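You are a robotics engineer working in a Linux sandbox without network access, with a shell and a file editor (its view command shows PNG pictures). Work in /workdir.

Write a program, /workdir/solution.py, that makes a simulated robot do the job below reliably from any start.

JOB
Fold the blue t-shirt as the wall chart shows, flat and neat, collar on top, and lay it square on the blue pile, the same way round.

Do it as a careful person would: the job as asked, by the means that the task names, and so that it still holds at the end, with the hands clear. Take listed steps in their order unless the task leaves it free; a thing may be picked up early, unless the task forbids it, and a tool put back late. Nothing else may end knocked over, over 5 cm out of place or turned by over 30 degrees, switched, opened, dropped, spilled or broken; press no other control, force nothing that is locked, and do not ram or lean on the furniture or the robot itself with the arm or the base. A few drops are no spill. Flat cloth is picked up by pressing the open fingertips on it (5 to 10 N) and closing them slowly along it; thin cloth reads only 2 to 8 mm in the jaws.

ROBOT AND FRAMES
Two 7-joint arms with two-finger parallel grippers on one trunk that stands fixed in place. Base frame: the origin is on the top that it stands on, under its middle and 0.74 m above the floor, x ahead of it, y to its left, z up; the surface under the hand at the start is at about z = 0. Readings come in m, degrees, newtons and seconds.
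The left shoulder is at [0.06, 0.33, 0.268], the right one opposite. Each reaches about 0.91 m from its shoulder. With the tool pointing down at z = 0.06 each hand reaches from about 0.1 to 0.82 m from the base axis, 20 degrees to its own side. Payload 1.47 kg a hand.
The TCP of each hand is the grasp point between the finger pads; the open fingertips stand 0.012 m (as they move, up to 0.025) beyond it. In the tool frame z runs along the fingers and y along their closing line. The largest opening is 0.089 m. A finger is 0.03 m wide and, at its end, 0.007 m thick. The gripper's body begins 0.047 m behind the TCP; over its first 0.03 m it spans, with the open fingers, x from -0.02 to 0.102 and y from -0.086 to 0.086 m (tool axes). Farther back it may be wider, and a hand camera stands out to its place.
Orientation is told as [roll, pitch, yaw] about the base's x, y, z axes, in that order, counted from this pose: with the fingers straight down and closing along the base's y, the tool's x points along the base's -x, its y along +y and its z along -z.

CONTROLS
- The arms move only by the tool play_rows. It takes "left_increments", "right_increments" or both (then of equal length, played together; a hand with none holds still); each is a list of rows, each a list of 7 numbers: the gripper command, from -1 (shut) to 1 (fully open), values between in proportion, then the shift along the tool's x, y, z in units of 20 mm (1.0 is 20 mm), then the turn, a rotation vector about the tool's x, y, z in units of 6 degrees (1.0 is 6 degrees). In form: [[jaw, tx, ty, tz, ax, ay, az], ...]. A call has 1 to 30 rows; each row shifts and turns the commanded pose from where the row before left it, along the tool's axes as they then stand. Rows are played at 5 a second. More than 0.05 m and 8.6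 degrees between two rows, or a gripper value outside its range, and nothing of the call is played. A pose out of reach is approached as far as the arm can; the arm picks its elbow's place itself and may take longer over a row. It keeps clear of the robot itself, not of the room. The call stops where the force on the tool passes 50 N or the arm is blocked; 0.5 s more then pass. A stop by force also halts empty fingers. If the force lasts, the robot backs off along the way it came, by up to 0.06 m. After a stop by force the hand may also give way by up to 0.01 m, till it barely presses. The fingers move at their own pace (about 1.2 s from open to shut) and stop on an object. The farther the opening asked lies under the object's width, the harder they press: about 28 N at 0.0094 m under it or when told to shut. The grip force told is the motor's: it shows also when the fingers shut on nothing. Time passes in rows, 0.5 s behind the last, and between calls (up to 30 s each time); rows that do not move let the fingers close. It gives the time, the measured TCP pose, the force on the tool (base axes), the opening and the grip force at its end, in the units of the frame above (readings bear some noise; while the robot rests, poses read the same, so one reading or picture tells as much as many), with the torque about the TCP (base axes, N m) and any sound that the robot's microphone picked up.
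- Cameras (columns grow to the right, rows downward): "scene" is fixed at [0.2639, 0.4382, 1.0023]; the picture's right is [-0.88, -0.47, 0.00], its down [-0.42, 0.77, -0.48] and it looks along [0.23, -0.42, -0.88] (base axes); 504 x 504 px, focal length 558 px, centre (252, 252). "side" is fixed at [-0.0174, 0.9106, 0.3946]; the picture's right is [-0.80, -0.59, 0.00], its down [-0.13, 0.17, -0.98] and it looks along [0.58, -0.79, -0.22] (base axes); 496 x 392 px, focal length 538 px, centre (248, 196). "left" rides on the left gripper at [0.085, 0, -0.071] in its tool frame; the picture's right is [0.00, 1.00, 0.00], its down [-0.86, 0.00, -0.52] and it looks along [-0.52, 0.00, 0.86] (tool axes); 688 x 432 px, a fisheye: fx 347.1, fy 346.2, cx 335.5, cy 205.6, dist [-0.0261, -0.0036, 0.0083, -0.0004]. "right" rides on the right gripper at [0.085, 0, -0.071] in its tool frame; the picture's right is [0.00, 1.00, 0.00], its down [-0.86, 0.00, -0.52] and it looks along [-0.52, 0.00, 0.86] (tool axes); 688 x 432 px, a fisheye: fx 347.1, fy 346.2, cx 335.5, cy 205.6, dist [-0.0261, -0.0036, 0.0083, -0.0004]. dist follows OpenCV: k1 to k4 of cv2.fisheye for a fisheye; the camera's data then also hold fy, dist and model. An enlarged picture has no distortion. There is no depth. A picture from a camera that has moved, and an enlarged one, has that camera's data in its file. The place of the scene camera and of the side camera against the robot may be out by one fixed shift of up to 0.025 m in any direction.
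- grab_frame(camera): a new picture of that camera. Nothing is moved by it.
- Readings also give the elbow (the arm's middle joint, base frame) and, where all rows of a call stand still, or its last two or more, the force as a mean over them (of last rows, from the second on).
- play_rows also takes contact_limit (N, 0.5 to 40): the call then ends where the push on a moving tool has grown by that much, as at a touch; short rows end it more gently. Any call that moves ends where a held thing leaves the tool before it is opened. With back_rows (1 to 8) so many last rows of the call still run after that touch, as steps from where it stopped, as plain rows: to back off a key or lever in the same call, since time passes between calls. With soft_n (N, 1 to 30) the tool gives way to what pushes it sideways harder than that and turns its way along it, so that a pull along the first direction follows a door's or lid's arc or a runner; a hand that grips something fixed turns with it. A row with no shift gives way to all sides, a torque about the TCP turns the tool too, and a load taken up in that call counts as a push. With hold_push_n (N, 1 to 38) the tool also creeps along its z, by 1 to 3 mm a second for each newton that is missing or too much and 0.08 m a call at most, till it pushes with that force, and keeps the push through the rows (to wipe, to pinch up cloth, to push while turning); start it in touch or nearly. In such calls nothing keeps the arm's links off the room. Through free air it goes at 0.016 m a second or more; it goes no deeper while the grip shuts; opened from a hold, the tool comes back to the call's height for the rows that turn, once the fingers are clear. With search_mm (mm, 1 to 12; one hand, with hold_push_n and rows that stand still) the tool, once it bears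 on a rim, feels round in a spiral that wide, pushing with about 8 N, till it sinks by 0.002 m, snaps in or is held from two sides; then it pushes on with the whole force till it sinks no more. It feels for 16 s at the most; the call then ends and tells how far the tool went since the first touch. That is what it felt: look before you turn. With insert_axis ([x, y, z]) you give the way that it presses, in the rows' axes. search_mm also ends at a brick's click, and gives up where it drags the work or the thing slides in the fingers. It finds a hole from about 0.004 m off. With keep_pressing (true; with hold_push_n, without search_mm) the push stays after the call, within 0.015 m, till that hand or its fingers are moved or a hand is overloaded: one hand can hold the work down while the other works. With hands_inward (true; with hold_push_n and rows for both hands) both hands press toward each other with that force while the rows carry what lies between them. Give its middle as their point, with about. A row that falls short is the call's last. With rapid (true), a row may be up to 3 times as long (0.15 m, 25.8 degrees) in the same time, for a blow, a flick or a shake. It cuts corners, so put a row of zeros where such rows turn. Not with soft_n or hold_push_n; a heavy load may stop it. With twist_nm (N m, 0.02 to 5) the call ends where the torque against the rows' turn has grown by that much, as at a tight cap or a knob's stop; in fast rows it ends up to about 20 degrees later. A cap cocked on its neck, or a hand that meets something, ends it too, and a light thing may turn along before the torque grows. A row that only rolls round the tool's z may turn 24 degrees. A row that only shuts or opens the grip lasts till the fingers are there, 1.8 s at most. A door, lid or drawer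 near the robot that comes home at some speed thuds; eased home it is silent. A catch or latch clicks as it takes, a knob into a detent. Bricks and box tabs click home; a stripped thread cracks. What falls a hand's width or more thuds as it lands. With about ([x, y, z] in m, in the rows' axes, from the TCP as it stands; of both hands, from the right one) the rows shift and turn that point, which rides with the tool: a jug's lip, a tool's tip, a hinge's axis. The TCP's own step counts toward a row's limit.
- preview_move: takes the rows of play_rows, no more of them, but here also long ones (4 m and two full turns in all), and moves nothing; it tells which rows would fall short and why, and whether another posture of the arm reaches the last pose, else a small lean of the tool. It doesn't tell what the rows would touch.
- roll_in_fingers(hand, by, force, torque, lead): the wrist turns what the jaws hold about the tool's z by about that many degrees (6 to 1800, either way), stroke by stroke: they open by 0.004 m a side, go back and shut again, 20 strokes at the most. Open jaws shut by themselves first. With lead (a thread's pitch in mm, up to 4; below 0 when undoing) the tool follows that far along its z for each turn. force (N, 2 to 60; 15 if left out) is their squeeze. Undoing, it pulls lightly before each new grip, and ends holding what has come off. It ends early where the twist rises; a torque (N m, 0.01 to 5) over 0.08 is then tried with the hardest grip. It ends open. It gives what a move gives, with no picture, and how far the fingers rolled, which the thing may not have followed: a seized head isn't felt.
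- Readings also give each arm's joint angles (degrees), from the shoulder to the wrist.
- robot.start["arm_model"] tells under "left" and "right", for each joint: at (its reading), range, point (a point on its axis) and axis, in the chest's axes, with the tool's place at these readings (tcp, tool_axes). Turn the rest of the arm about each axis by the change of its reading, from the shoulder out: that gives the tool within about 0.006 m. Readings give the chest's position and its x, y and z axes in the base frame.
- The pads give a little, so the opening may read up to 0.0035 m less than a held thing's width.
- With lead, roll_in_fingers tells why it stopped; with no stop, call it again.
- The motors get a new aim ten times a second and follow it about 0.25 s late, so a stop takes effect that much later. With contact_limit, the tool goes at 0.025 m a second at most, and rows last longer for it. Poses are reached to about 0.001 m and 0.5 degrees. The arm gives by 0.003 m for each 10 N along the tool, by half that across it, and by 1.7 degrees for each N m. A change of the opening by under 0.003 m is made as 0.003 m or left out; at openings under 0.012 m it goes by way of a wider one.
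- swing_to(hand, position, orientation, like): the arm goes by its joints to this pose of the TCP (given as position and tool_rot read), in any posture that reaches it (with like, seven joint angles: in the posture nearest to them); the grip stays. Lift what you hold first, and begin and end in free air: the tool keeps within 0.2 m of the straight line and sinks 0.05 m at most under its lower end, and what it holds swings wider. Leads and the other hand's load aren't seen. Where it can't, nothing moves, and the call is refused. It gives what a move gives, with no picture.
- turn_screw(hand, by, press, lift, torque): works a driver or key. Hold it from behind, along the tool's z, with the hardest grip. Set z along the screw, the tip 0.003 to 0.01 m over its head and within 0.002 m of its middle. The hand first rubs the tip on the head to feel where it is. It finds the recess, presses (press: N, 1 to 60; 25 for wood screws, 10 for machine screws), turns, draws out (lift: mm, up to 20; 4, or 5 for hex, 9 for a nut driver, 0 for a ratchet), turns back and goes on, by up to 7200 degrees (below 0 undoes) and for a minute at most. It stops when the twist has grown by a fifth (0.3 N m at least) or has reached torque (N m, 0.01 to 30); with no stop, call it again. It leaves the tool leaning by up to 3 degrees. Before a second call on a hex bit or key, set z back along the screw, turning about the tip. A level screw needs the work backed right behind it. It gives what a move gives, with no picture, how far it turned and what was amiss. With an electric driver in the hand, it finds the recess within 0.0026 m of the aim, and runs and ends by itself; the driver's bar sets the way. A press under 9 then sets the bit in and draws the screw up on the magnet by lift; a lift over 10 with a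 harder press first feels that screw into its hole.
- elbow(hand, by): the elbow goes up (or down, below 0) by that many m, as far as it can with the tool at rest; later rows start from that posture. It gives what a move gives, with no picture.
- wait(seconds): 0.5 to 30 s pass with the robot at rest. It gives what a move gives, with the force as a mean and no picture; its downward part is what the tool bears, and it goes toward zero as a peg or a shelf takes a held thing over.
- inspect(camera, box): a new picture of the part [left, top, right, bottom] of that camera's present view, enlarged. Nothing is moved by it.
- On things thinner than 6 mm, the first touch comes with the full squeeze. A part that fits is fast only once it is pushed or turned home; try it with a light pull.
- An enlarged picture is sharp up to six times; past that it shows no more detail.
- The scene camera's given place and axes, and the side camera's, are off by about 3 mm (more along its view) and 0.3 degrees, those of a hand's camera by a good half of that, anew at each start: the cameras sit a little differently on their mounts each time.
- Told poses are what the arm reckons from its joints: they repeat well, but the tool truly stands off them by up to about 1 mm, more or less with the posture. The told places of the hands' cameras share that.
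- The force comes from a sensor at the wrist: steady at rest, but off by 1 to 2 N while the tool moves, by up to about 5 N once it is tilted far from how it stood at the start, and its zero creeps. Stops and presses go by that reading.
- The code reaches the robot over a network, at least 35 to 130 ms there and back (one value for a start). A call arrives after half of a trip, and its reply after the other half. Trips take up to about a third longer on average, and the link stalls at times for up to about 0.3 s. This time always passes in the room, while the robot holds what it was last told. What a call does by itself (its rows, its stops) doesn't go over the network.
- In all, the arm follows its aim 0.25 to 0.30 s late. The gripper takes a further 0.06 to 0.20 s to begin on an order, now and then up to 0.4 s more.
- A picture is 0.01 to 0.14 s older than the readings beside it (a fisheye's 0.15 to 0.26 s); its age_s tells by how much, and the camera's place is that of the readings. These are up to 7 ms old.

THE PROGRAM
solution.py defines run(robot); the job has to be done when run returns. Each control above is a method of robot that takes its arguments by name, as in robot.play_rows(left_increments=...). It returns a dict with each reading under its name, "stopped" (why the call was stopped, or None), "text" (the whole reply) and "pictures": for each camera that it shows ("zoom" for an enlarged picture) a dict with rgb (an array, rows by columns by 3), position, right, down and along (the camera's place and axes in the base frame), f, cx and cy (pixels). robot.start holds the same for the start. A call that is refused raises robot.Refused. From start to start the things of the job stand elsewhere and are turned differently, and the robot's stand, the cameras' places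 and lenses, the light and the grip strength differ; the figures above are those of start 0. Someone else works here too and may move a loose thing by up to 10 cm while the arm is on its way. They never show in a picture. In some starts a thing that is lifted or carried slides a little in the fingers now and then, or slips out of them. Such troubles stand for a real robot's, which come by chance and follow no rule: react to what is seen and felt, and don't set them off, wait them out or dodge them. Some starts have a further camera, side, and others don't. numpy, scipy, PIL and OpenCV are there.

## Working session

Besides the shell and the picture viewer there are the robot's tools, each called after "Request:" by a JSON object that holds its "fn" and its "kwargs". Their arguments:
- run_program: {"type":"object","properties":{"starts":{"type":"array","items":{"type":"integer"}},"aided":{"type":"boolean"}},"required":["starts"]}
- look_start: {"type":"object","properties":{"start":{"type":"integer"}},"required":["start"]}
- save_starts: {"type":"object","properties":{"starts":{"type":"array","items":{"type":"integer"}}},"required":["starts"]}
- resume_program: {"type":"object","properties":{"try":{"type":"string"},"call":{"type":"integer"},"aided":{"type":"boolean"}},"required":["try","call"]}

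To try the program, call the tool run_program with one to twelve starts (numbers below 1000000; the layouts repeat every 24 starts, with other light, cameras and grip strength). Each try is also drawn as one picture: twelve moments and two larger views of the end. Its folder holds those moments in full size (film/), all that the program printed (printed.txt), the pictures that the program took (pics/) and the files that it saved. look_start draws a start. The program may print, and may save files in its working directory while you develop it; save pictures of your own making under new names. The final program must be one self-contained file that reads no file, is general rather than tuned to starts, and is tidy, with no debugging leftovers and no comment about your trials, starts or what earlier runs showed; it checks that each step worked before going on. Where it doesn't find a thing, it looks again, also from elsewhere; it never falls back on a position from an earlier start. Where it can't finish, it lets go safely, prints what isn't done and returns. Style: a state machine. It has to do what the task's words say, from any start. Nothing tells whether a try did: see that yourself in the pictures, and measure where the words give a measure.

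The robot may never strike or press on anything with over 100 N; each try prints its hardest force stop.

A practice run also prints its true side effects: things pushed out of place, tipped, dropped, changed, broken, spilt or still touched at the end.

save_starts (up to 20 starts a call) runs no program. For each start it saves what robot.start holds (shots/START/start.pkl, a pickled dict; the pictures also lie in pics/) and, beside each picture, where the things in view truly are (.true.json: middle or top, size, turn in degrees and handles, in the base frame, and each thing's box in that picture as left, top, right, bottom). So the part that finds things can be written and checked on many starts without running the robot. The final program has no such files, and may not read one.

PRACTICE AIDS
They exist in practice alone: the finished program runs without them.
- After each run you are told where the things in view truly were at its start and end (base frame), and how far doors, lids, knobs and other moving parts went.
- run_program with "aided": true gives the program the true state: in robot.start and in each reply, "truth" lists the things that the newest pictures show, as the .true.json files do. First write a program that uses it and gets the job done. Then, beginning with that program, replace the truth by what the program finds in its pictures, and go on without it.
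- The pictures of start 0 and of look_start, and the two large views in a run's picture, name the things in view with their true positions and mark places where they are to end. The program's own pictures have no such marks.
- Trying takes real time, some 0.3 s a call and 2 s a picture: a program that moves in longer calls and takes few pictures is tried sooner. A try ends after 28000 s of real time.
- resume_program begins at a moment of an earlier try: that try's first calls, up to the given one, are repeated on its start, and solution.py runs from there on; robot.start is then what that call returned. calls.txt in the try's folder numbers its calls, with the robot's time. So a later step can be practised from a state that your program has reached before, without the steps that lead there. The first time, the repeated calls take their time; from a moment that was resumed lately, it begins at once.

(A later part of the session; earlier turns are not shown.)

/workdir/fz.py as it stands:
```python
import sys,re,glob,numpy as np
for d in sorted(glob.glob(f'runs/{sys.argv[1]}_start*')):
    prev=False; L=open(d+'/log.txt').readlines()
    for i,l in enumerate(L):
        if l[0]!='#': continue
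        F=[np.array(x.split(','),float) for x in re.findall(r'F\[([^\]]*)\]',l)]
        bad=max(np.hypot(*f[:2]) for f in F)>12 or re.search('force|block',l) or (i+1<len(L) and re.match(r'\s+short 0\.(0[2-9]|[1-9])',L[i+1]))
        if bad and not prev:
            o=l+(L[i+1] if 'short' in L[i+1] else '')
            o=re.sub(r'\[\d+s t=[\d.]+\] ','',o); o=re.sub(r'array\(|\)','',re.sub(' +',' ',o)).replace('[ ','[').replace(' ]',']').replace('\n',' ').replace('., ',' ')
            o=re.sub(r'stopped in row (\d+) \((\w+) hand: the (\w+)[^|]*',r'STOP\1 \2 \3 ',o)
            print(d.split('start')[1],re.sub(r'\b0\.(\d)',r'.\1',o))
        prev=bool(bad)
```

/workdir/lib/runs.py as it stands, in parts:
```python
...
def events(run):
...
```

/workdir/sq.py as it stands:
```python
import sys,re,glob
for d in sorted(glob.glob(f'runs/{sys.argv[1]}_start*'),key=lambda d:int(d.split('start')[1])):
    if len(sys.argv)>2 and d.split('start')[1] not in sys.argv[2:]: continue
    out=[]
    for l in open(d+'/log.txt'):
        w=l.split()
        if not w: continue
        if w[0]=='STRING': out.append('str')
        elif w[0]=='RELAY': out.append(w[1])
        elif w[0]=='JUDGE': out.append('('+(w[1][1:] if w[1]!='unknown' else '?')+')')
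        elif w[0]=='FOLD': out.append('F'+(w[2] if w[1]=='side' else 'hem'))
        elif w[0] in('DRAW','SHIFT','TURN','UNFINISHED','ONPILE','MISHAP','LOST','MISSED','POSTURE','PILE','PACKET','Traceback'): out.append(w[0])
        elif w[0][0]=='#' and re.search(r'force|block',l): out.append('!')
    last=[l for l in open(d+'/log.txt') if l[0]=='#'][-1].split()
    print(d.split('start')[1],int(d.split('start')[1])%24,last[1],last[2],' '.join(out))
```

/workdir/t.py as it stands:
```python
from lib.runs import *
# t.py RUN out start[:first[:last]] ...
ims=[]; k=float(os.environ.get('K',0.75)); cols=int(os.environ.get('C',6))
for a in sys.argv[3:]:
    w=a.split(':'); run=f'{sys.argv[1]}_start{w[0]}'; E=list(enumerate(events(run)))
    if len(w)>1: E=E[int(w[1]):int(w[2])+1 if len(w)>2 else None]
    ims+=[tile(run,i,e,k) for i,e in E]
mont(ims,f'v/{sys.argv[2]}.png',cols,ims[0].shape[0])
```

```bash
cd /workdir; python3 sq.py 018; python3 fz.py 018 | cut -c1-260; cat /tmp/m1.txt | cut -c1-330
```

```text
48 0 [4777s t=619.8] (?) str (?) spread (?) str (?) spread (.29) hem MISHAP POSTURE POSTURE (.31) berth (.33) side (.33) top (.35) str (?) spread (.28) hem (.31) side (.33) berth POSTURE (.38) berth (.4) top (.39) hem POSTURE (.36) side (.47) side (.48) berth UNFINISHED
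49 1 [2910s t=363.4] (?) str (?) spread (?) str (?) spread (.32) side ! (.86) F1 F-1 ! MISHAP LOST DRAW F-1 ! Fhem PACKET TURN ONPILE
50 2 [4410s t=574.8] (?) str MISHAP (?) str (?) str (?) spread (?) str POSTURE (?) spread (.48) top (.6) berth (.73) hem (.77) side POSTURE POSTURE (.76) top (.55) berth ! (.81) F1 F-1 DRAW ! ! MISHAP LOST DRAW DRAW ! ! MISHAP LOST UNFINISHED
51 3 [4784s t=626.0] (?) str MISSED MISSED MISHAP LOST (?) str (?) str (.28) side (.42) top (.59) berth (.84) hem (.89) berth POSTURE (.66) berth (.63) berth (.7) berth (.73) berth (.76) berth (.76) berth (.74) berth (.75) berth (.75) F1 MISSED DRAW F-1 UNFINISHED
52 4 [4889s t=612.0] (?) str LOST (?) str (?) spread (.25) top (.25) side (.31) top (.44) berth (.59) side (.86) str (?) str (?) spread (.49) top MISHAP (?) str MISSED (?) spread (.59) hem POSTURE (.72) top (.59) berth (.69) F1 DRAW UNFINISHED
53 5 [4153s t=523.9] (?) str MISSED (?) str (?) spread (?) str (?) spread (.39) top ! (.58) berth (.81) F-1 F1 (.27) side (.51) side (.8) F1 DRAW F-1 Fhem PACKET TURN ONPILE
54 6 [5006s t=659.3] (?) str (?) str (?) spread (.41) top (.55) hem (.84) top (.6) side (.83) berth (.58) berth (.52) top (.51) side (.88) side (.37) top (.55) berth (.71) F1 (.43) top (.31) side (.47) side (.81) berth (.7) berth UNFINISHED
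55 7 [3678s t=485.9] (?) str LOST (?) str (?) spread (.3) top (.39) berth (.56) hem (.59) side (.57) top (.59) berth (.76) F1 DRAW F-1 Fhem PACKET TURN ONPILE
56 8 [3675s t=489.5] (?) str (?) str (?) spread (.58) top (.56) hem POSTURE (.85) berth (.93) F1 DRAW DRAW DRAW F-1 DRAW Fhem PACKET TURN ONPILE
57 9 [2315s t=293.3] (?) str MISSED (?) spread (.49) side (.86) berth MISHAP LOST (.88) berth (.69) F-1 F1 Fhem POSTURE PACKET TURN ONPILE
60 12 [4767s t=625.4] (?) str (?) spread (.29) side (.33) side (.32) berth (.34) top (.29) str (?) spread (.47) top (.63) berth (.83) F-1 (.43) side (.44) berth (.39) berth (.41) str (?) spread (.32) side (.35) side POSTURE (.33) berth (.32) berth UNFINISHED
62 14 [4551s t=614.5] POSTURE (?) str (?) str (.27) side POSTURE (.55) top (.62) berth (.79) F-1 POSTURE F1 (.27) side (.5) side (.83) berth (.78) F1 F-1 POSTURE (.28) side (.6) side (.77) top (.62) berth (.84) F-1 F1 (.28) side (.49) side UNFINISHED
48 #89 transfer/carry | l [.103 .203 .039] [40 -8 26] F[.4, .2, -.6] w2.8 | r [.275 -.015 .028] [130 1 1] F[.3, .3, .7] w2.8  short .0507 [[175 118 -96 159 66 131 42.], [-40 -23 99 146 40 37 -103.]] 
49 #99 transfer/let_go STOP1 left arm | l [.309 .36 .013] [-150 -1 7] F[.1, .3, -.1] w24.1 | r [.04 .2 .009] [-60 0 0] F[-.3, .4, -.1] w23.5  short .0884 [[65 -58 -79 166 -75 68 -99.], [62 33 32 113 -25 42 169.]] 
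49 #101 transfer/let_go | l [.306 .36 .099] [-150 -1 7] F[.6, .1, .2] w24.1 | r [.038 .205 .071] [-60 0 0] F[.1, .2, -.1] w23.5  short .0259 [[60 26 36 110 -20 50 166.]] 
49 #128 transfer/take STOP15 left arm | l [.3 .352 .095] [-138 -3 -2] F[.6, -.1, .8] w40.5 | r [.061 .173 .085] [222 0 -2] F[-.3, -1.2, -4.8] w39.4  short .0691 [[51 -64 -59 163 -50 74 -103.], [102 16 -13 117 4 49 -135.]] 
49 #161 transfer/let_go STOP1 left arm | l [.426 .19 .009] [-137 0 0] F[.9, .0, .4] w27.5 | r [.263 -.075 .008] [43 0 0] F[.3, .1, .6] w27.5 
50 #26 transfer/carry | l [.304 .293 .036] [96 -1 1] F[.1, -.6, -.1] w3.6 | r [.3 -.239 .379] [-21 0 0] F[.0, .2, .1] w88.8  short .0496 [[-44 -43 64 168 52 50 68.]] 
50 #216 transfer/take STOP8 left arm | l [.267 .316 .006] [-135 -10 -11] F[-.5, .0, .3] w2.0 | r [.07 .126 .004] [44 -1 -1] F[-.2, -.2, 1.8] w4.8 
50 #263 take/spin STOP5 left arm | l [.27 .244 .377] [-54 0 1] F[-.6, .2, -.7] w88.8 | r [.299 -.238 .382] [-3 0 0] F[.1, .2, -.3] w88.8 
50 #292 take/spin STOP6 left arm | l [.268 .241 .378] [-91 0 0] F[-.5, .0, -.7] w88.8 | r [.298 -.24 .38] [-10 0 0] F[.2, .0, -.3] w88.8 
52 #205 transfer/carry | l [.143 .292 .087] [-10 -36 -4] F[.8, 1.2, 1.9] w5.0 | r [.585 .241 .061] [170 23 9] F[-.2, -.9, .0] w4.3  short .124 [[12 -33 -8 169 4 79 -4.], [29 63 40 62 -60 51 -92.]] 
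53 #109 transfer/let_go STOP3 left arm | l [.46 .377 .039] [-150 0 0] F[-.2, .0, -.6] w23.9 | r [.081 .161 .04] [30 0 0] F[.3, -.6, .2] w23.9  short .0612 [[16 5 -23 143 4 33 -159.], [46 24 42 122 -24 42 75.]] 
53 #111 transfer/let_go | l [.458 .378 .099] [-150 0 0] F[.1, -.3, -.2] w23.9 | r [.082 .16 .043] [30 0 0] F[.1, .1, .0] w23.9  short .0584 [[46 24 43 122 -24 42 74.]] 
55 #24 transfer/carry STOP12 left held | l [.383 .207 .228] [115 4 -5] F[-.6, .0, .0] w0.0 | r [.299 -.24 .38] [-21 0 0] F[.0, .1, .2] w88.7  short .3326 [[-33 -42 41 140 33 72 106.]] 
57 #72 transfer/take | l [.289 -.035 .125] [3 0 0] F[.1, .0, .1] w39.6 | r [.562 -.081 .105] [-2 0 0] F[.0, -.2, -.5] w39.6  short .1053 [[9 -2 49 132 2 49 59.], [-3 27 34 103 -17 55 40.]] 
60 #236 transfer/let_go | l [.528 .342 .03] [-80 0 0] F[-.4, -.4, .8] w23.6 | r [.557 .073 .013] [100 0 0] F[.3, -.1, -.3] w24.5  short .0861 [[49 25 -51 127 31 40 -104.], [175 -88 -90 77 -88 91 -28.]] 
60 #238 transfer/let_go | l [.529 .341 .099] [-80 0 0] F[-.4, -.4, .6] w23.6 | r [.559 .073 .023] [100 0 0] F[.4, .0, -.2] w23.9  short .0753 [[176 -85 -92 76 -84 89 -28.]] 
===== 1 44 s 472 sim
str | spread | side | hem | top | side | side | berth[ .39 .215 23.598] | berth[ .443 .24 209.763] | side 1 -.003 | DRAW (0, 1) [ .466 .245 -148.461] [ .481 .217 -14.961] -.028 | side -1 .0 | DRAW (0, -1) [ .482 .216 -14.853] [ .424 .284 -133.353] -.023 | DRAW (0, 1) [ .424 .284 -133.274] [ .425 .241 -118.274] -.018 | DRAW (0, -
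Not done: the shirt does not lie neatly folded on the pile after many attempts
===== 16 51 s 571 sim
str | spread | top | side | side | side | side | side | side | side | side | side | side | side | side | side | side | side | side | side | UNFINISHED
===== 0 125 s 276 sim
str | spread | top | berth[ .58 .213 17.041] | side 1 .016 | DRAW (0, 1) [ .604 .205 171.61 ] [ .592 .173 186.61 ] -.017 | side -1 -.002 | hem | DRAW (0, -1) [ .59 .171 -173.334] [ .586 .246 -165.834] -.002 | TURN | ONPILE
===== 2 68 s 256 sim
str | spread | top | berth[ .463 .201 21.42 ] | side 1 .013 | side -1 -.027 | DRAW (0, 1) [ .486 .205 -148.279] [ .472 .138 -14.779] -.01 | hem | TURN | ONPILE
===== 4 29 s 253 sim
str | spread | top | berth[ .56 .249 18.034] | side 1 .011 | DRAW (0, 1) [ .584 .246 -178.14 ] [ .528 .14 -178.14 ] -.002 | side -1 .014 | hem | TURN | ONPILE
===== 6 29 s 244 sim
str | spread | top | berth[ .601 .176 16.018] | side 1 -.026 | DRAW (0, 1) [ .623 .164 161.392] [ .606 .134 176.392] -.028 | side -1 -.012 | hem | TURN | ONPILE
===== 8 34 s 311 sim
str | spread | top | berth[ .54 -.11 9.009] | side 1 -.093 | DRAW (0, 1) [ .542 -.134 91.508] [ .513 -.148 99.008] -.075 | side -1 -.055 | hem | DRAW (0, -1) [ .508 -.145 98.91 ] [ .761 -.058 128.91 ] -.06 | DRAW (0, 1) [ .76 -.057 128.97 ] [ .804 -.065 151.47 ] -.011 | TURN | ONPILE
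===== 11 31 s 269 sim
str | spread | top | berth[ .28 -.09 89.934] | side 1 -.06 | side -1 -.054 | DRAW (0, -1) [ .284 -.113 91.71 ] [ .313 -.105 91.71 ] -.041 | hem | DRAW (-1, 0) [ .312 -.103 91.687] [ .487 -.141 121.687] -.005 | TURN | ONPILE
===== 19 29 s 243 sim
str | spread | top | berth[ .602 .157 16.073] | side 1 .02 | DRAW (0, 1) [ .623 .144 161.418] [ .606 .114 176.418] -.001 | side -1 .032 | hem | TURN | ONPILE
===== 20 32 s 244 sim
str | spread | top | berth[ .58 .211 179.972] | side 1 .02 | DRAW (0, 1) [ .605 .206 -178.087] [ .607 .146 -178.087] -.003 | side -1 .032 | hem | TURN | ONPILE
===== 21 35 s 269 sim
str | spread | top | berth[ .581 .213 17.076] | side 1 .001 | DRAW (0, 1) [ .604 .205 171.64 ] [ .598 .174 179.14 ] -.013 | DRAW (0, 1) [ .598 .172 179.103] [ .583 .146 179.103] -.003 | side -1 .015 | hem | TURN | ONPILE
===== 22 32 s 246 sim
str | spread | top | berth[ .561 .191 179.791] | side 1 .017 | DRAW (0, 1) [ .585 .186 -178.08 ] [ .528 .08 -178.08 ] -.0 | side -1 .028 | hem | TURN | ONPILE
```

```bash
cd /workdir; python3 - <<'EOF'
from lib.runs import *
for s in (49,53,55,56,57):
    E=events(f'018_start{s}'); print(s,len(E)-1, E[-1]['T'][3])
    for e in E[-5:]:
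        for l in e['lines']:
            if l.split()[0] in('PACKET','ONPILE','CHECK','FOLD','TURN','way','side'): print('   ',re.sub(r'\b0\.(\d)',r'.\1',re.sub(' +',' ',l))[:230].rstrip())
EOF
```

```text
49 11 0.076
    CHECK (-1, 0) [ .427 .254 -136.251] moved [-0. 0.] [.431 .255] .73 [97 97 95 90 85 82 79 77 76 75]
     side -1 [.019 .139] [.314 .222] .172 [.083 .09 ] [-.022 -.02 ]
    CHECK (-1, 0) [ .447 .195 -137.122] moved [-.004 .005] [.427 .258] .77 [ 98 100 88 94 90 87 84 82 80 80]
     side -1 [.018 .14 ] [.318 .229] .229 [.081 .086] [ .025 -.019]
    FOLD side -1 .006 [[-137.0, .0, .0], [-137.0, .0, .0]] [[43.0, .0, .0], [43.0, .0, .0]]
    CHECK (0,) [ .459 .184 -139.843] moved [-.001 .016] [.427 .168] .79 [84 88 77 88 87 86 83 82 81 81] [89 87 87 87 85 82 80 77 76 75]
     way .009 (np.float64(.009), [[-49.0, 5.0, -14.0], [-49.0, -18.0, -6.0]], [[-49.0, -13.0, 7.0], [-49.0, -15.0, 6.0]])
    FOLD hem [.427 .168] [.022 .071] [ .023 -.073] .418 -.001
    PACKET [ .278 .036 -138.046] at [ .232 -.006] [.203 .177] out .002 fill .955
     way .015 (np.float64(.015), [[-48.0, 7.0, -7.0], [-21.0, 13.0, -5.0]], [[-48.0, -9.0, 10.0], [-21.0, -13.0, 5.0]])
    TURN [ .459 .198 -138.046] [ .488 -.093 69.06 ]
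    ONPILE [array([ .003, -.001, -1.724])] [-.117 -.087] [.101 .103]
53 16 0.082
    CHECK (-1, 0) [ .566 .103 170.582] moved [-.002 0. ] [.428 .241] .66 [82 83 81 80 78 77 76 75 77 75]
     side -1 [.028 .137] [.326 .197] .167 [.091 .09 ] [-.045 -0. ]
    CHECK (-1, 0) [ .56 .069 177.485] moved [-.002 .003] [.425 .245] .72 [87 89 84 85 82 80 80 79 79 78]
     side -1 [.026 .137] [.326 .196] .196 [.088 .088] [ .04 -0. ]
    FOLD side -1 .04 [[-3.0, .0, .0], [-3.0, .0, .0]] [[-3.0, .0, .0], [-3.0, .0, .0]]
    CHECK (0,) [ .558 .065 176.744] moved [.002 .004] [.423 .177] .87 [91 94 90 89 88 84 85 85 86 86] [89 90 90 90 90 88 86 83 83 81]
     way .026 (np.float64(.026), [[85.0, -7.0, 1.0], [85.0, -25.0, 2.0]], [[-95.0, -7.0, 1.0], [-95.0, -25.0, 2.0]])
    FOLD hem [.423 .177] [.022 .074] [ .022 -.078] .411 .006
    PACKET [ .319 .074 175.981] at [.236 .006] [.203 .189] out .002 fill .952
     way .021 (np.float64(.021), [[86.0, -1.0, -14.0], [88.0, 3.0, -14.0]], [[-94.0, 1.0, 14.0], [-78.0, -3.0, 14.0]])
    TURN [ .562 .057 175.981] [ .367 -.231 12.182]
    ONPILE [array([.011, .002, 1.136])] [-.113 -.104] [.115 .097]
55 14 0.08
    CHECK (-1, 0) [ .621 .147 178.78 ] moved [-.001 .001] [.433 .248] .74 [89 87 86 85 84 81 78 74 73 70]
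     side -1 [.018 .139] [.348 .173] .173 [.088 .09 ] [-.008 -0. ]
    CHECK (-1, 0) [ .622 .102 174.653] moved [-.002 .015] [.431 .25 ] .87 [86 89 91 91 92 91 90 86 84 85]
     side -1 [.017 .138] [.349 .173] .173 [.087 .084] [ .018 -0. ]
    FOLD side -1 .018 [[-5.0, .0, .0], [-5.0, .0, .0]] [[-5.0, 2.0, -.0], [-5.0, .0, .0]]
    CHECK (0,) [ .622 .096 174.754] moved [-.001 .006] [.434 .172] .9 [83 85 87 87 88 88 87 85 84 86] [84 85 87 89 89 87 86 84 84 82]
     way .027 (np.float64(.027), [[85.0, -7.0, 1.0], [85.0, -25.0, 2.0]], [[-95.0, -7.0, 1.0], [-95.0, -25.0, 2.0]])
    FOLD hem [.434 .172] [.031 .068] [ .02 -.069] .433 -.001
    PACKET [ .388 .122 175.303] at [ .239 -.005] [.22 .182] out .002 fill .957
     way .024 (np.float64(.024), [[-95.0, -1.0, -14.0], [-102.0, -3.0, -14.0]], [[-95.0, 1.0, 14.0], [-102.0, -28.0, 5.0]])
    TURN [ .631 .102 175.303] [ .312 -.185 -11.816]
    ONPILE [array([ .003, -.001, 1.685])] [-.115 -.121] [.118 .12 ]
56 14 0.078
    CHECK (-1, 0) [ .492 .022 111.014] moved [-.003 .001] [.428 .253] .79 [97 95 94 92 91 88 85 84 82 80]
     side -1 [.023 .137] [.326 .223] .223 [.083 .085] [ .024 -.036]
    FOLD side -1 -.012 [[-69.0, .0, .0], [-69.0, .0, .0]] [[111.0, -6.0, 17.0], [111.0, .0, .0]]
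    CHECK (0,) [ .481 .014 110.716] moved [-.003 .013] [.429 .173] .83 [87 88 88 87 87 87 86 85 82 78] [89 88 88 87 87 86 85 82 81 77]
     way -.019 None
    CHECK (0,) [ .538 .125 111.349] moved [-.002 -.008] [.428 .176] .87 [89 90 90 89 89 88 87 85 84 79] [89 90 92 91 88 86 85 84 85 83]
     way .013 (np.float64(.008), [[20.0, -16.0, 2.0], [20.0, -13.0, -5.0]], [[20.0, 11.0, 11.0], [20.0, 22.0, 42.0]])
    FOLD hem [.428 .176] [.024 .072] [ .023 -.077] .42 .001
    PACKET [ .445 .352 109.587] at [.245 .005] [.214 .182] out .002 fill .943
     way .011 (np.float64(.011), [[20.0, -13.0, -5.0], [79.0, -1.0, -8.0]], [[20.0, 13.0, 5.0], [115.0, -8.0, 10.0]])
    TURN [ .527 .123 109.587] [ .236 .021 24.51 ]
    ONPILE [array([-.013, .007, 9.703])] [-.126 -.096] [.105 .097]
57 9 0.078
     side 1 [.021 .135] [.339 .203] .193 [.095 .092] [ .011 -.005]
     side -1 [.026 .142] [.35 .158] .158 [.095 .092] [ .04 -.005]
    FOLD side -1 .035 [[8.0, .0, .0], [8.0, .0, .0]] [[8.0, .0, .0], [8.0, .0, .0]]
    CHECK (1, 0) [ .602 .141 -170.461] moved [-.001 -.006] [.44 .253] .76 [90 92 93 94 95 94 93 95 97 96]
     side 1 [.03 .143] [.348 .198] .188 [.085 .079] [ .014 -.005]
    FOLD side 1 .01 [[10.0, .0, .0], [10.0, .0, .0]] [[10.0, .0, .0], [10.0, .0, .0]]
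    CHECK (0,) [ .601 .148 -172.188] moved [ 0. -.008] [.442 .175] .82 [84 86 86 86 86 82 84 89 91 91] [82 82 84 85 87 87 87 89 92 91]
     way .025 (np.float64(.025), [[99.0, -5.0, -15.0], [99.0, -16.0, 9.0]], [[-81.0, -9.0, 13.0], [-81.0, -2.0, 14.0]])
    FOLD hem [.442 .175] [.021 .072] [ .025 -.064] .445 -.003
    PACKET [ .361 .124 -169.109] at [ .246 -.009] [.214 .185] out .002 fill .948
     way .014 (np.float64(.014), [[101.0, .0, .0], [83.0, .0, .0]], [[-79.0, .0, .0], [-68.0, -4.0, .0]])
    TURN [ .6 .17 -169.109] [ .353 -.25 21.608]
    ONPILE [array([ .002, -.012, 4.486])] [-.108 -.13 ] [.127 .123]
```

```bash
cd /workdir; S=0.19 N=380 C=5 python3 z.py 018 a 49:10 53:15 55:13 56:13 57:$(python3 -c "
from lib.runs import *
print(len(events('018_start57'))-2)") 49:11 53:16 55:14 56:14 57:$(python3 -c "
from lib.runs import *
print(len(events('018_start57'))-1)")
```

```text
(no output)
```

View /workdir/v/a.png

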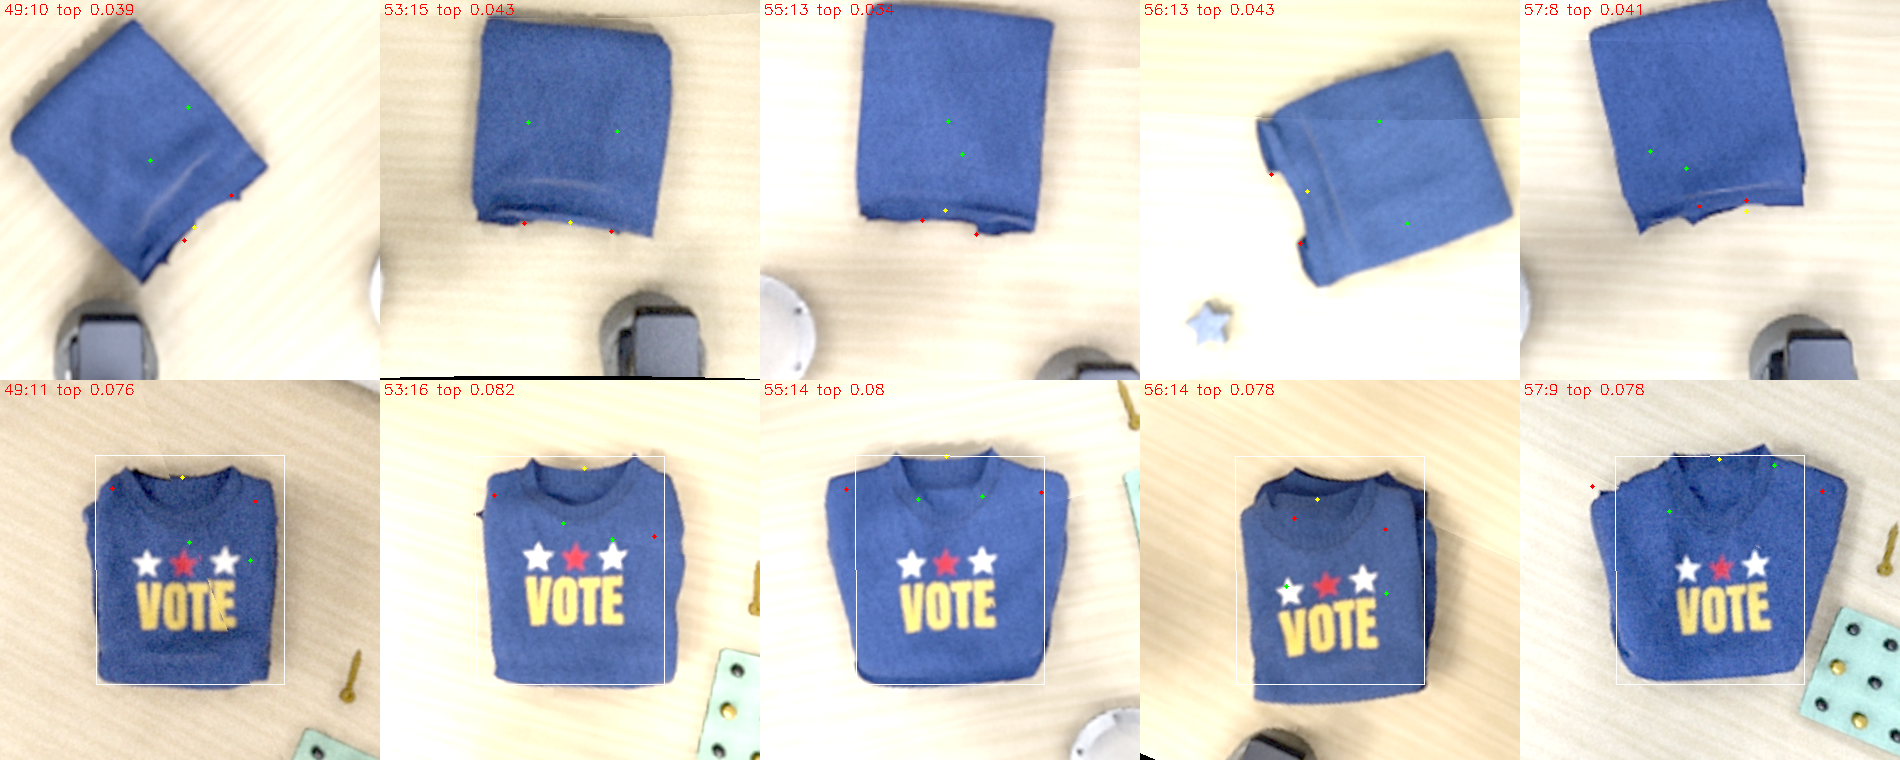

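```bash
cd /workdir; S=0.28 N=380 C=5 python3 z.py 018 a 49:5 53:11 55:9 56:6 57:5 49:9 53:14 55:12 56:12 57:7; python3 - <<'EOF'
from lib.runs import *
out=[]
for d in sorted(glob.glob('runs/016_start*')):
    E=events(d[5:])
    for i,e in enumerate(E):
        if e['lines'][0][0]=='E' and E[i-1]['lines'][0][0]!='E': out.append(f'{d[14:]}:{i}')
print(*out)
os.system('S=0.19 N=380 C=5 python3 z.py 016 b '+' '.join(out))
EOF
```

```text
29:10 34:15 43:18
```

View /workdir/v/a.png

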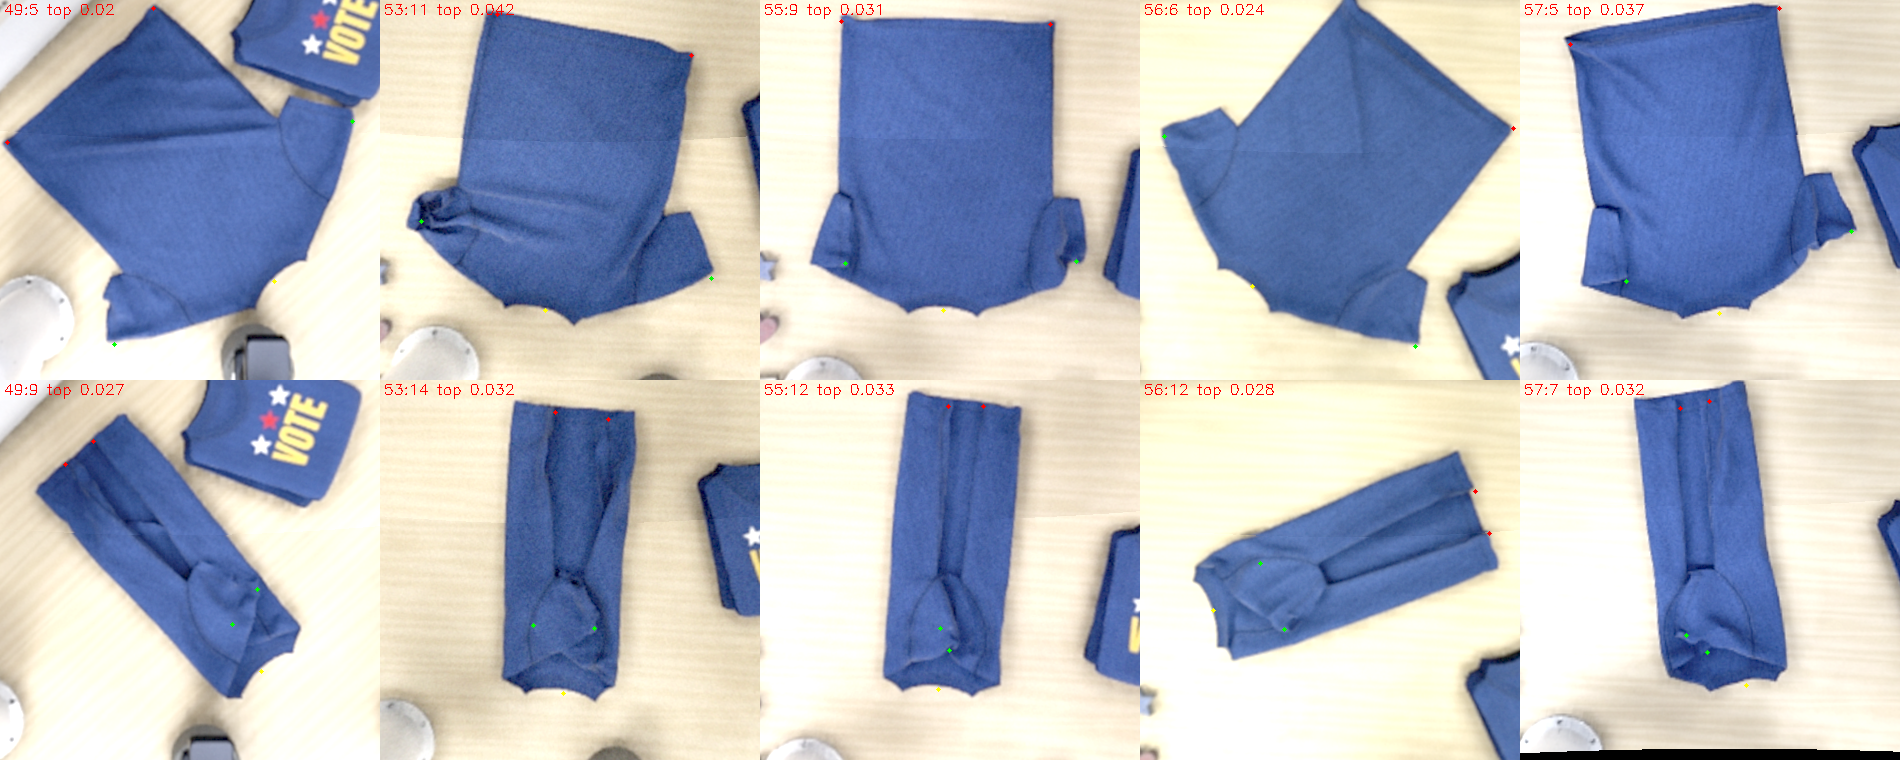

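View /workdir/v/b.png

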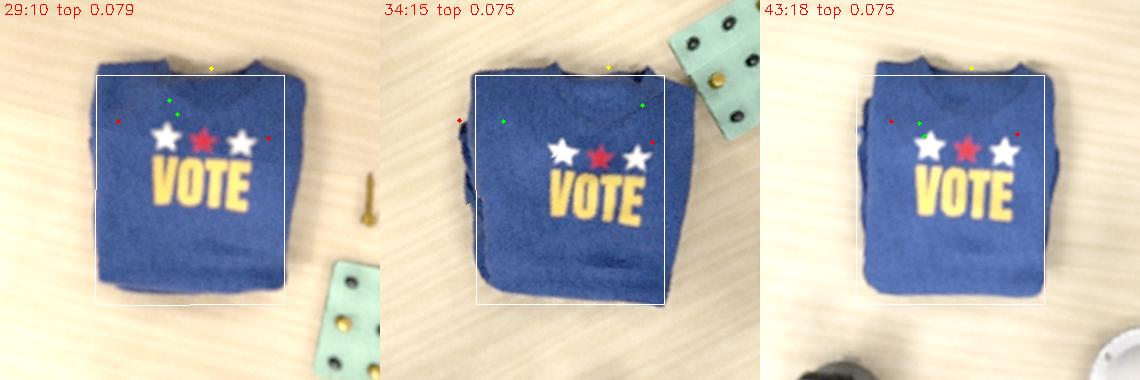

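```bash
cd /workdir; K=0.47 C=10 python3 t.py 018 a 62:0:19 60:0:19; K=0.47 C=10 python3 t.py 018 b 51:0:19 54:0:19
```

```text
(no output)
```

View /workdir/v/a.png

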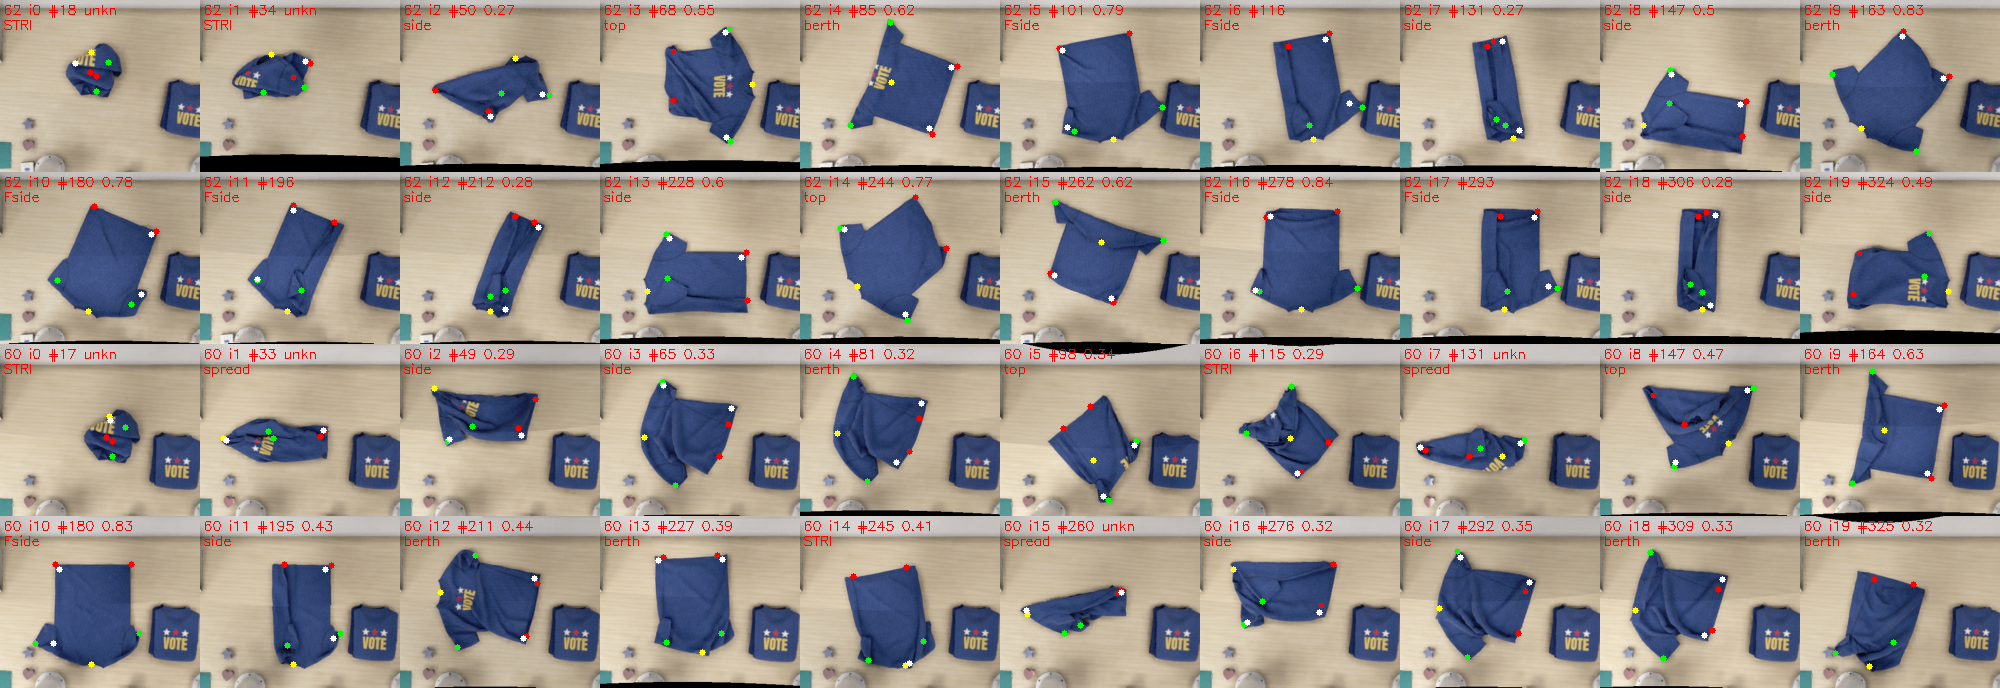

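View /workdir/v/b.png

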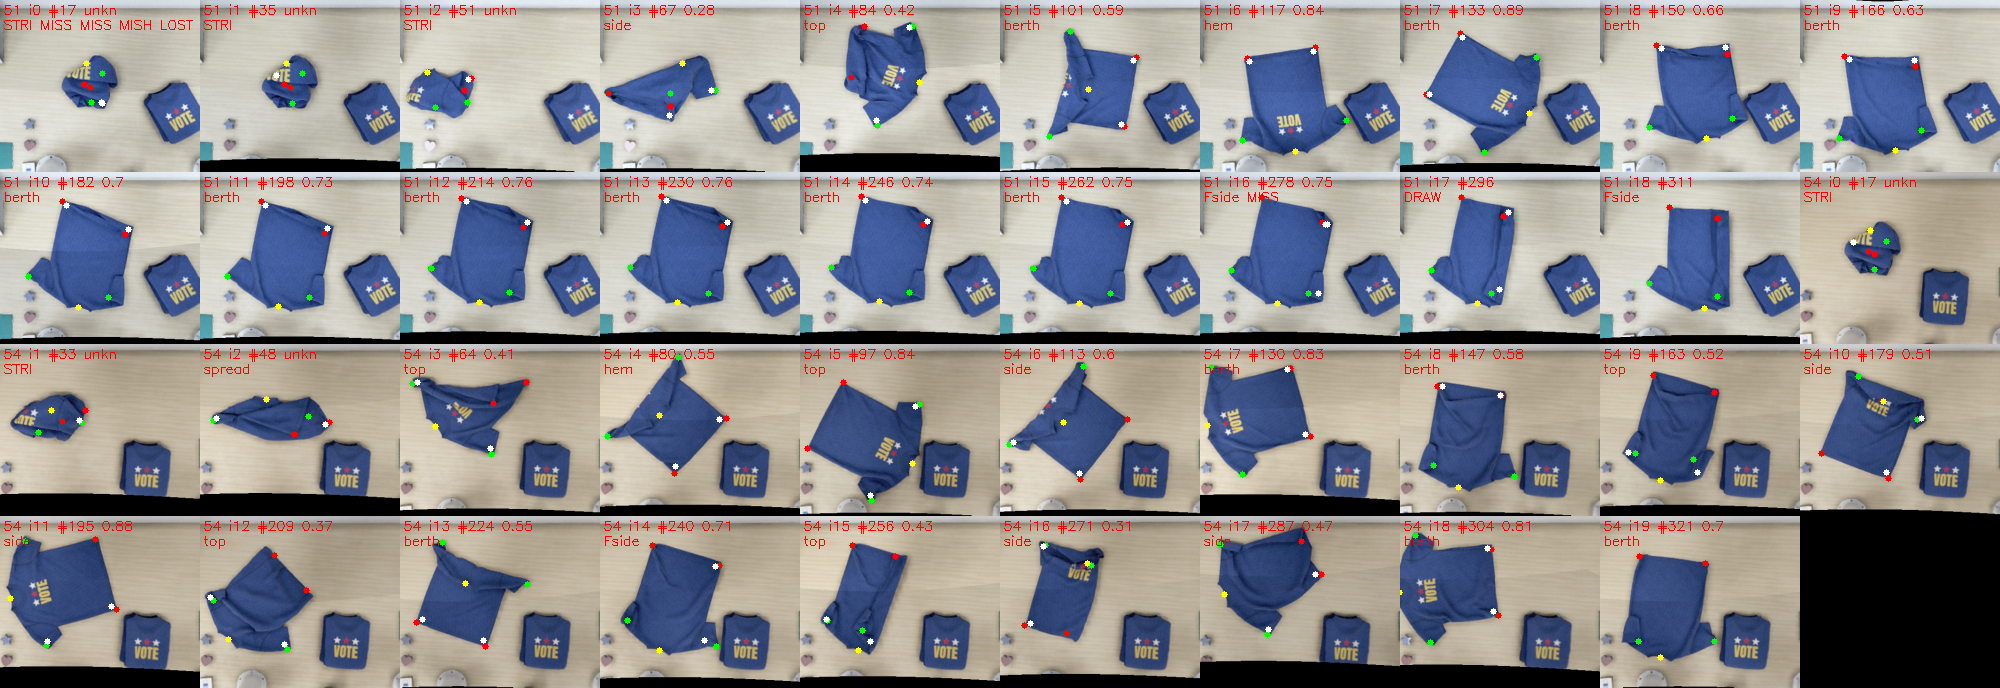

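```bash
cd /workdir; for s in 62 60 54 53 50 52 51; do echo == $s; grep -E "^(CHECK|FOLD side|   side)" runs/018_start$s/log.txt | sed -E 's/ +/ /g; s/\b0\.([0-9])/.\1/g' | cut -c1-170; done; grep -E "^JUDGE" runs/018_start51/log.txt | tail -10 | sed -E 's/ +/ /g; s/\b0\.([0-9])/.\1/g'
```

```text
== 62
 side 1 [.019 .134] [.309 .208] .188 [.095 .092] [ .012 -0. ]
 side -1 [.024 .136] [.349 .171] .171 [.095 .092] [ .04 -0. ]
FOLD side -1 .04 [[10.0, .0, .0], [10.0, .0, .0]] [[10.0, .0, .0], [10.0, .0, .0]]
CHECK (1, 0) [ .608 .154 -169.568] moved [ 0. -.004] [.435 .247] .88 [84 85 88 89 88 87 87 88 91 91]
 side 1 [.022 .137] [.31 .21] .19 [.089 .082] [ .012 -0. ]
FOLD side 1 .012 [[10.0, .0, .0], [10.0, .0, .0]] [[10.0, .0, .0], [10.0, .0, .0]]
CHECK (0,) [ .603 .181 -167.312] moved [-.001 -.028] [.435 .156] .6 [87 88 87 87 85 83 79 77 75 75] [62 65 69 71 73 76 78 84 86 86]
 side 1 [.019 .132] [.271 .187] .187 [.095 .092] [ .04 -.014]
 side -1 [.023 .134] [.35 .179] .169 [.095 .092] [ .004 -0. ]
FOLD side 1 .027 [[-22.0, .0, .0], [-22.0, .0, .0]] [[-22.0, .0, .0], [-22.0, .0, .0]]
CHECK (-1, 0) [ .58 .018 157.995] moved [-.002 .001] [.434 .237] .72 [85 81 80 79 77 75 74 74 75 80]
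 side -1 [.023 .136] [.348 .181] .171 [.092 .09 ] [ .004 -0. ]
FOLD side -1 .004 [[-22.0, .0, .0], [-22.0, .0, .0]] [[-22.0, 35.0, -14.0], [-22.0, .0, .0]]
CHECK (0,) [ .582 .017 158.764] moved [-.001 0. ] [.433 .161] .7 [87 83 80 79 77 76 76 77 78 83] [74 78 83 85 86 85 84 82 83 80]
 side 1 [.031 .134] [.322 .218] .198 [.095 .092] [ .02 -0. ]
 side -1 [.032 .136] [.349 .188] .188 [.095 .092] [ .04 -0. ]
FOLD side -1 .04 [[-2.0, .0, .0], [-2.0, .0, .0]] [[-2.0, .0, .0], [-2.0, .0, .0]]
CHECK (1, 0) [ .617 .114 179.613] moved [ .001 -.002] [.435 .243] .82 [78 84 86 86 84 83 83 83 85 86]
 side 1 [.034 .136] [.325 .215] .195 [.09 .086] [ .014 -0. ]
FOLD side 1 .014 [[-.0, .0, .0], [-.0, .0, .0]] [[-.0, .0, .0], [-.0, .0, .0]]
CHECK (0,) [ .618 .119 177.796] moved [-.001 -.005] [.431 .16 ] .62 [81 76 72 74 73 75 74 76 77 77] [79 84 84 85 85 86 86 86 87 85]
== 60
 side 1 [.02 .142] [.3 .175] .175 [.095 .092] [ .021 -.003]
 side -1 [.02 .139] [.331 .227] .167 [.095 .092] [ .031 -.007]
FOLD side -1 .024 [[.0, .0, .0], [.0, .0, .0]] [[.0, .0, .0], [.0, .0, .0]]
CHECK (1, 0) [ .57 .151 178.204] moved [0. .004] [.44 .246] .71 [87 87 85 85 82 79 76 72 70 61]
== 54
 side 1 [.022 .129] [.333 .21 ] .18 [.095 .092] [ .024 -.035]
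 side -1 [.03 .136] [.348 .162] .162 [.095 .092] [-.32 -.02]
FOLD side 1 -.011 [[-18.0, .0, .0], [-18.0, -2.0, .0]] [[162.0, .0, .0], [162.0, 2.0, 1.0]]
CHECK (-1, 0) [ .621 .169 163.39 ] moved [-0. .003] [.445 .231] .56 [77 75 73 70 69 66 65 63 62 58]
== 53
 side 1 [.024 .133] [.325 .214] .194 [.095 .092] [ .017 -0. ]
 side -1 [.025 .138] [.27 .171] .171 [.095 .092] [ .04 -0. ]
FOLD side -1 .04 [[8.0, .0, .0], [8.0, .0, .0]] [[8.0, .0, .0], [8.0, .0, .0]]
CHECK (1, 0) [ .567 .153 -170.719] moved [ 0. -.004] [.435 .241] .81 [83 84 83 82 81 79 77 83 86 96]
 side 1 [.027 .138] [.329 .212] .192 [.09 .086] [ .017 -0. ]
FOLD side 1 .016 [[-171.0, .0, .0], [-171.0, .0, .0]] [[9.0, .0, .0], [9.0, .0, .0]]
CHECK (0,) [ .564 .165 -172.746] moved [ .001 -.012] [.443 .16 ] .63 [86 88 88 87 88 85 86 84 84 81] [69 71 71 70 71 71 70 75 82 89]
 side 1 [.03 .135] [.32 .218] .218 [.095 .092] [ .04 -.016]
 side -1 [.025 .137] [.331 .193] .173 [.095 .092] [-.025 -0. ]
FOLD side 1 .025 [[-10.0, .0, .0], [-10.0, -3.0, 2.0]] [[-10.0, .0, .0], [-10.0, .0, .0]]
CHECK (-1, 0) [ .566 .103 170.582] moved [-.002 0. ] [.428 .241] .66 [82 83 81 80 78 77 76 75 77 75]
 side -1 [.028 .137] [.326 .197] .167 [.091 .09 ] [-.045 -0. ]
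CHECK (-1, 0) [ .56 .069 177.485] moved [-.002 .003] [.425 .245] .72 [87 89 84 85 82 80 80 79 79 78]
 side -1 [.026 .137] [.326 .196] .196 [.088 .088] [ .04 -0. ]
FOLD side -1 .04 [[-3.0, .0, .0], [-3.0, .0, .0]] [[-3.0, .0, .0], [-3.0, .0, .0]]
CHECK (0,) [ .558 .065 176.744] moved [.002 .004] [.423 .177] .87 [91 94 90 89 88 84 85 85 86 86] [89 90 90 90 90 88 86 83 83 81]
== 50
 side 1 [.018 .133] [.336 .22 ] .22 [.095 .092] [ .04 -.05]
 side -1 [.022 .142] [.35 .172] .172 [.095 .092] [-.002 -.044]
FOLD side 1 -.01 [[-150.0, .0, .0], [-150.0, .0, .0]] [[30.0, .0, .0], [30.0, .0, .0]]
CHECK (-1, 0) [ .454 .212 -148.898] moved [-.004 -.003] [.437 .242] .81 [84 84 84 83 82 81 82 81 81 81]
 side -1 [.022 .139] [.349 .175] .165 [.09 .087] [ .005 -.036]
FOLD side -1 -.034 [[31.0, 28.0, 17.0], [31.0, .0, .0]] [[211.0, 12.0, 7.0], [211.0, 2.0, 2.0]]
CHECK (0,) [ .453 .213 -147.036] moved [ .001 -.001] [.437 .176] .94 [88 89 89 87 87 86 87 88 88 88] [88 87 88 89 89 89 88 87 89 87]
CHECK (0,) [ .453 .213 -146.932] moved [-.001 -0. ] [.436 .176] .95 [89 89 89 87 87 87 87 88 88 88] [88 87 88 88 89 89 88 87 89 86]
CHECK (0,) [ .433 .243 -147.693] moved [ .001 -.006] [.441 .178] .92 [88 89 90 89 89 88 88 89 89 89] [87 87 90 90 90 89 88 89 90 88]
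== 52
 side 1 [.02 .136] [.316 .2 ] .18 [.095 .092] [ .03 -.022]
 side -1 [.017 .14 ] [.349 .156] .156 [.095 .092] [-.096 -.017]
FOLD side 1 .008 [[-1.0, .0, .0], [-1.0, -8.0, 3.0]] [[179.0, 4.0, -.0], [179.0, 6.0, 1.0]]
CHECK (-1, 0) [ .582 .234 -179.661] moved [-.002 -.001] [.43 .243] .63 [87 86 84 82 80 78 75 73 71 71]
 side -1 [.018 .138] [.35 .161] .161 [.089 .09 ] [-.082 -.017]
== 51
 side 1 [.054 .138] [.348 .158] .158 [.095 .092] [ .04 -.022]
 side -1 [.013 .138] [.329 .207] .167 [.095 .092] [-.122 -.011]
FOLD side 1 .018 [[-11.0, .0, .0], [-11.0, .0, .0]] [[-11.0, .0, .0], [-11.0, .0, .0]]
CHECK (-1, 0) [ .636 .133 168.501] moved [-.003 -.002] [.434 .254] .78 [72 85 90 94 95 95 95 96 98 98]
 side -1 [.017 .137] [.336 .203] .173 [.089 .078] [-.152 -.011]
CHECK (-1, 0) [ .62 .096 178.538] moved [ .004 -.022] [.433 .262] .67 [ 95 98 100 101 104 103 104 105 105 108]
 side -1 [.019 .138] [.317 .223] .213 [.081 .078] [ .018 -.008]
FOLD side -1 .011 [[-1.0, .0, .0], [-1.0, .0, .0]] [[-1.0, 12.0, -.0], [-1.0, .0, .0]]
JUDGE .89 [ .502 .367 -119.5 ] up True 673 parts [.98 .99 1. .99] hems [.001 .159] [ 0. -.152] sleeves [.323 .236] [ .331 -.243]
JUDGE .66 [ .605 .163 -169.987] down True 0 parts [.23 .82 .95 .98] hems [.041 .157] [-.003 -.147] sleeves [.372 .176] [ .326 -.246]
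JUDGE .63 [ .556 .207 -170.123] down True 0 parts [.3 .79 .96 .98] hems [.046 .156] [-.009 -.151] sleeves [.372 .179] [ .327 -.241]
JUDGE .7 [ .618 .129 168.78 ] down True 0 parts [.49 .8 .97 .99] hems [.043 .158] [-.007 -.153] sleeves [.373 .181] [ .328 -.245]
JUDGE .73 [ .618 .13 168.948] down True 0 parts [.59 .8 .98 .98] hems [.04 .158] [-.004 -.156] sleeves [.37 .183] [ .328 -.246]
JUDGE .76 [ .638 .131 169.499] down True 0 parts [.73 .82 .98 .99] hems [.04 .157] [-.003 -.155] sleeves [.372 .182] [ .319 -.244]
JUDGE .76 [ .638 .132 169.057] down True 0 parts [.75 .83 .96 .99] hems [.04 .159] [-.005 -.157] sleeves [.373 .18 ] [ .32 -.24]
JUDGE .74 [ .64 .134 170.033] down True 0 parts [.78 .83 .97 .99] hems [.037 .157] [-.007 -.155] sleeves [.373 .181] [ .324 -.237]
JUDGE .75 [ .635 .13 169.522] down True 0 parts [.84 .83 1. .99] hems [.038 .157] [-.004 -.156] sleeves [.371 .182] [ .326 -.231]
JUDGE .75 [ .633 .131 168.587] down True 0 parts [.87 .86 .98 .99] hems [.031 .151] [-.004 -.156] sleeves [.37 .182] [ .333 -.228]
```

```bash
cd /workdir; K=0.47 C=10 python3 t.py 018 a 48:0:19 52:0:19; K=0.47 C=10 python3 t.py 018 b 50:0:19 53:0:9 55:0:9
```

```text
(no output)
```

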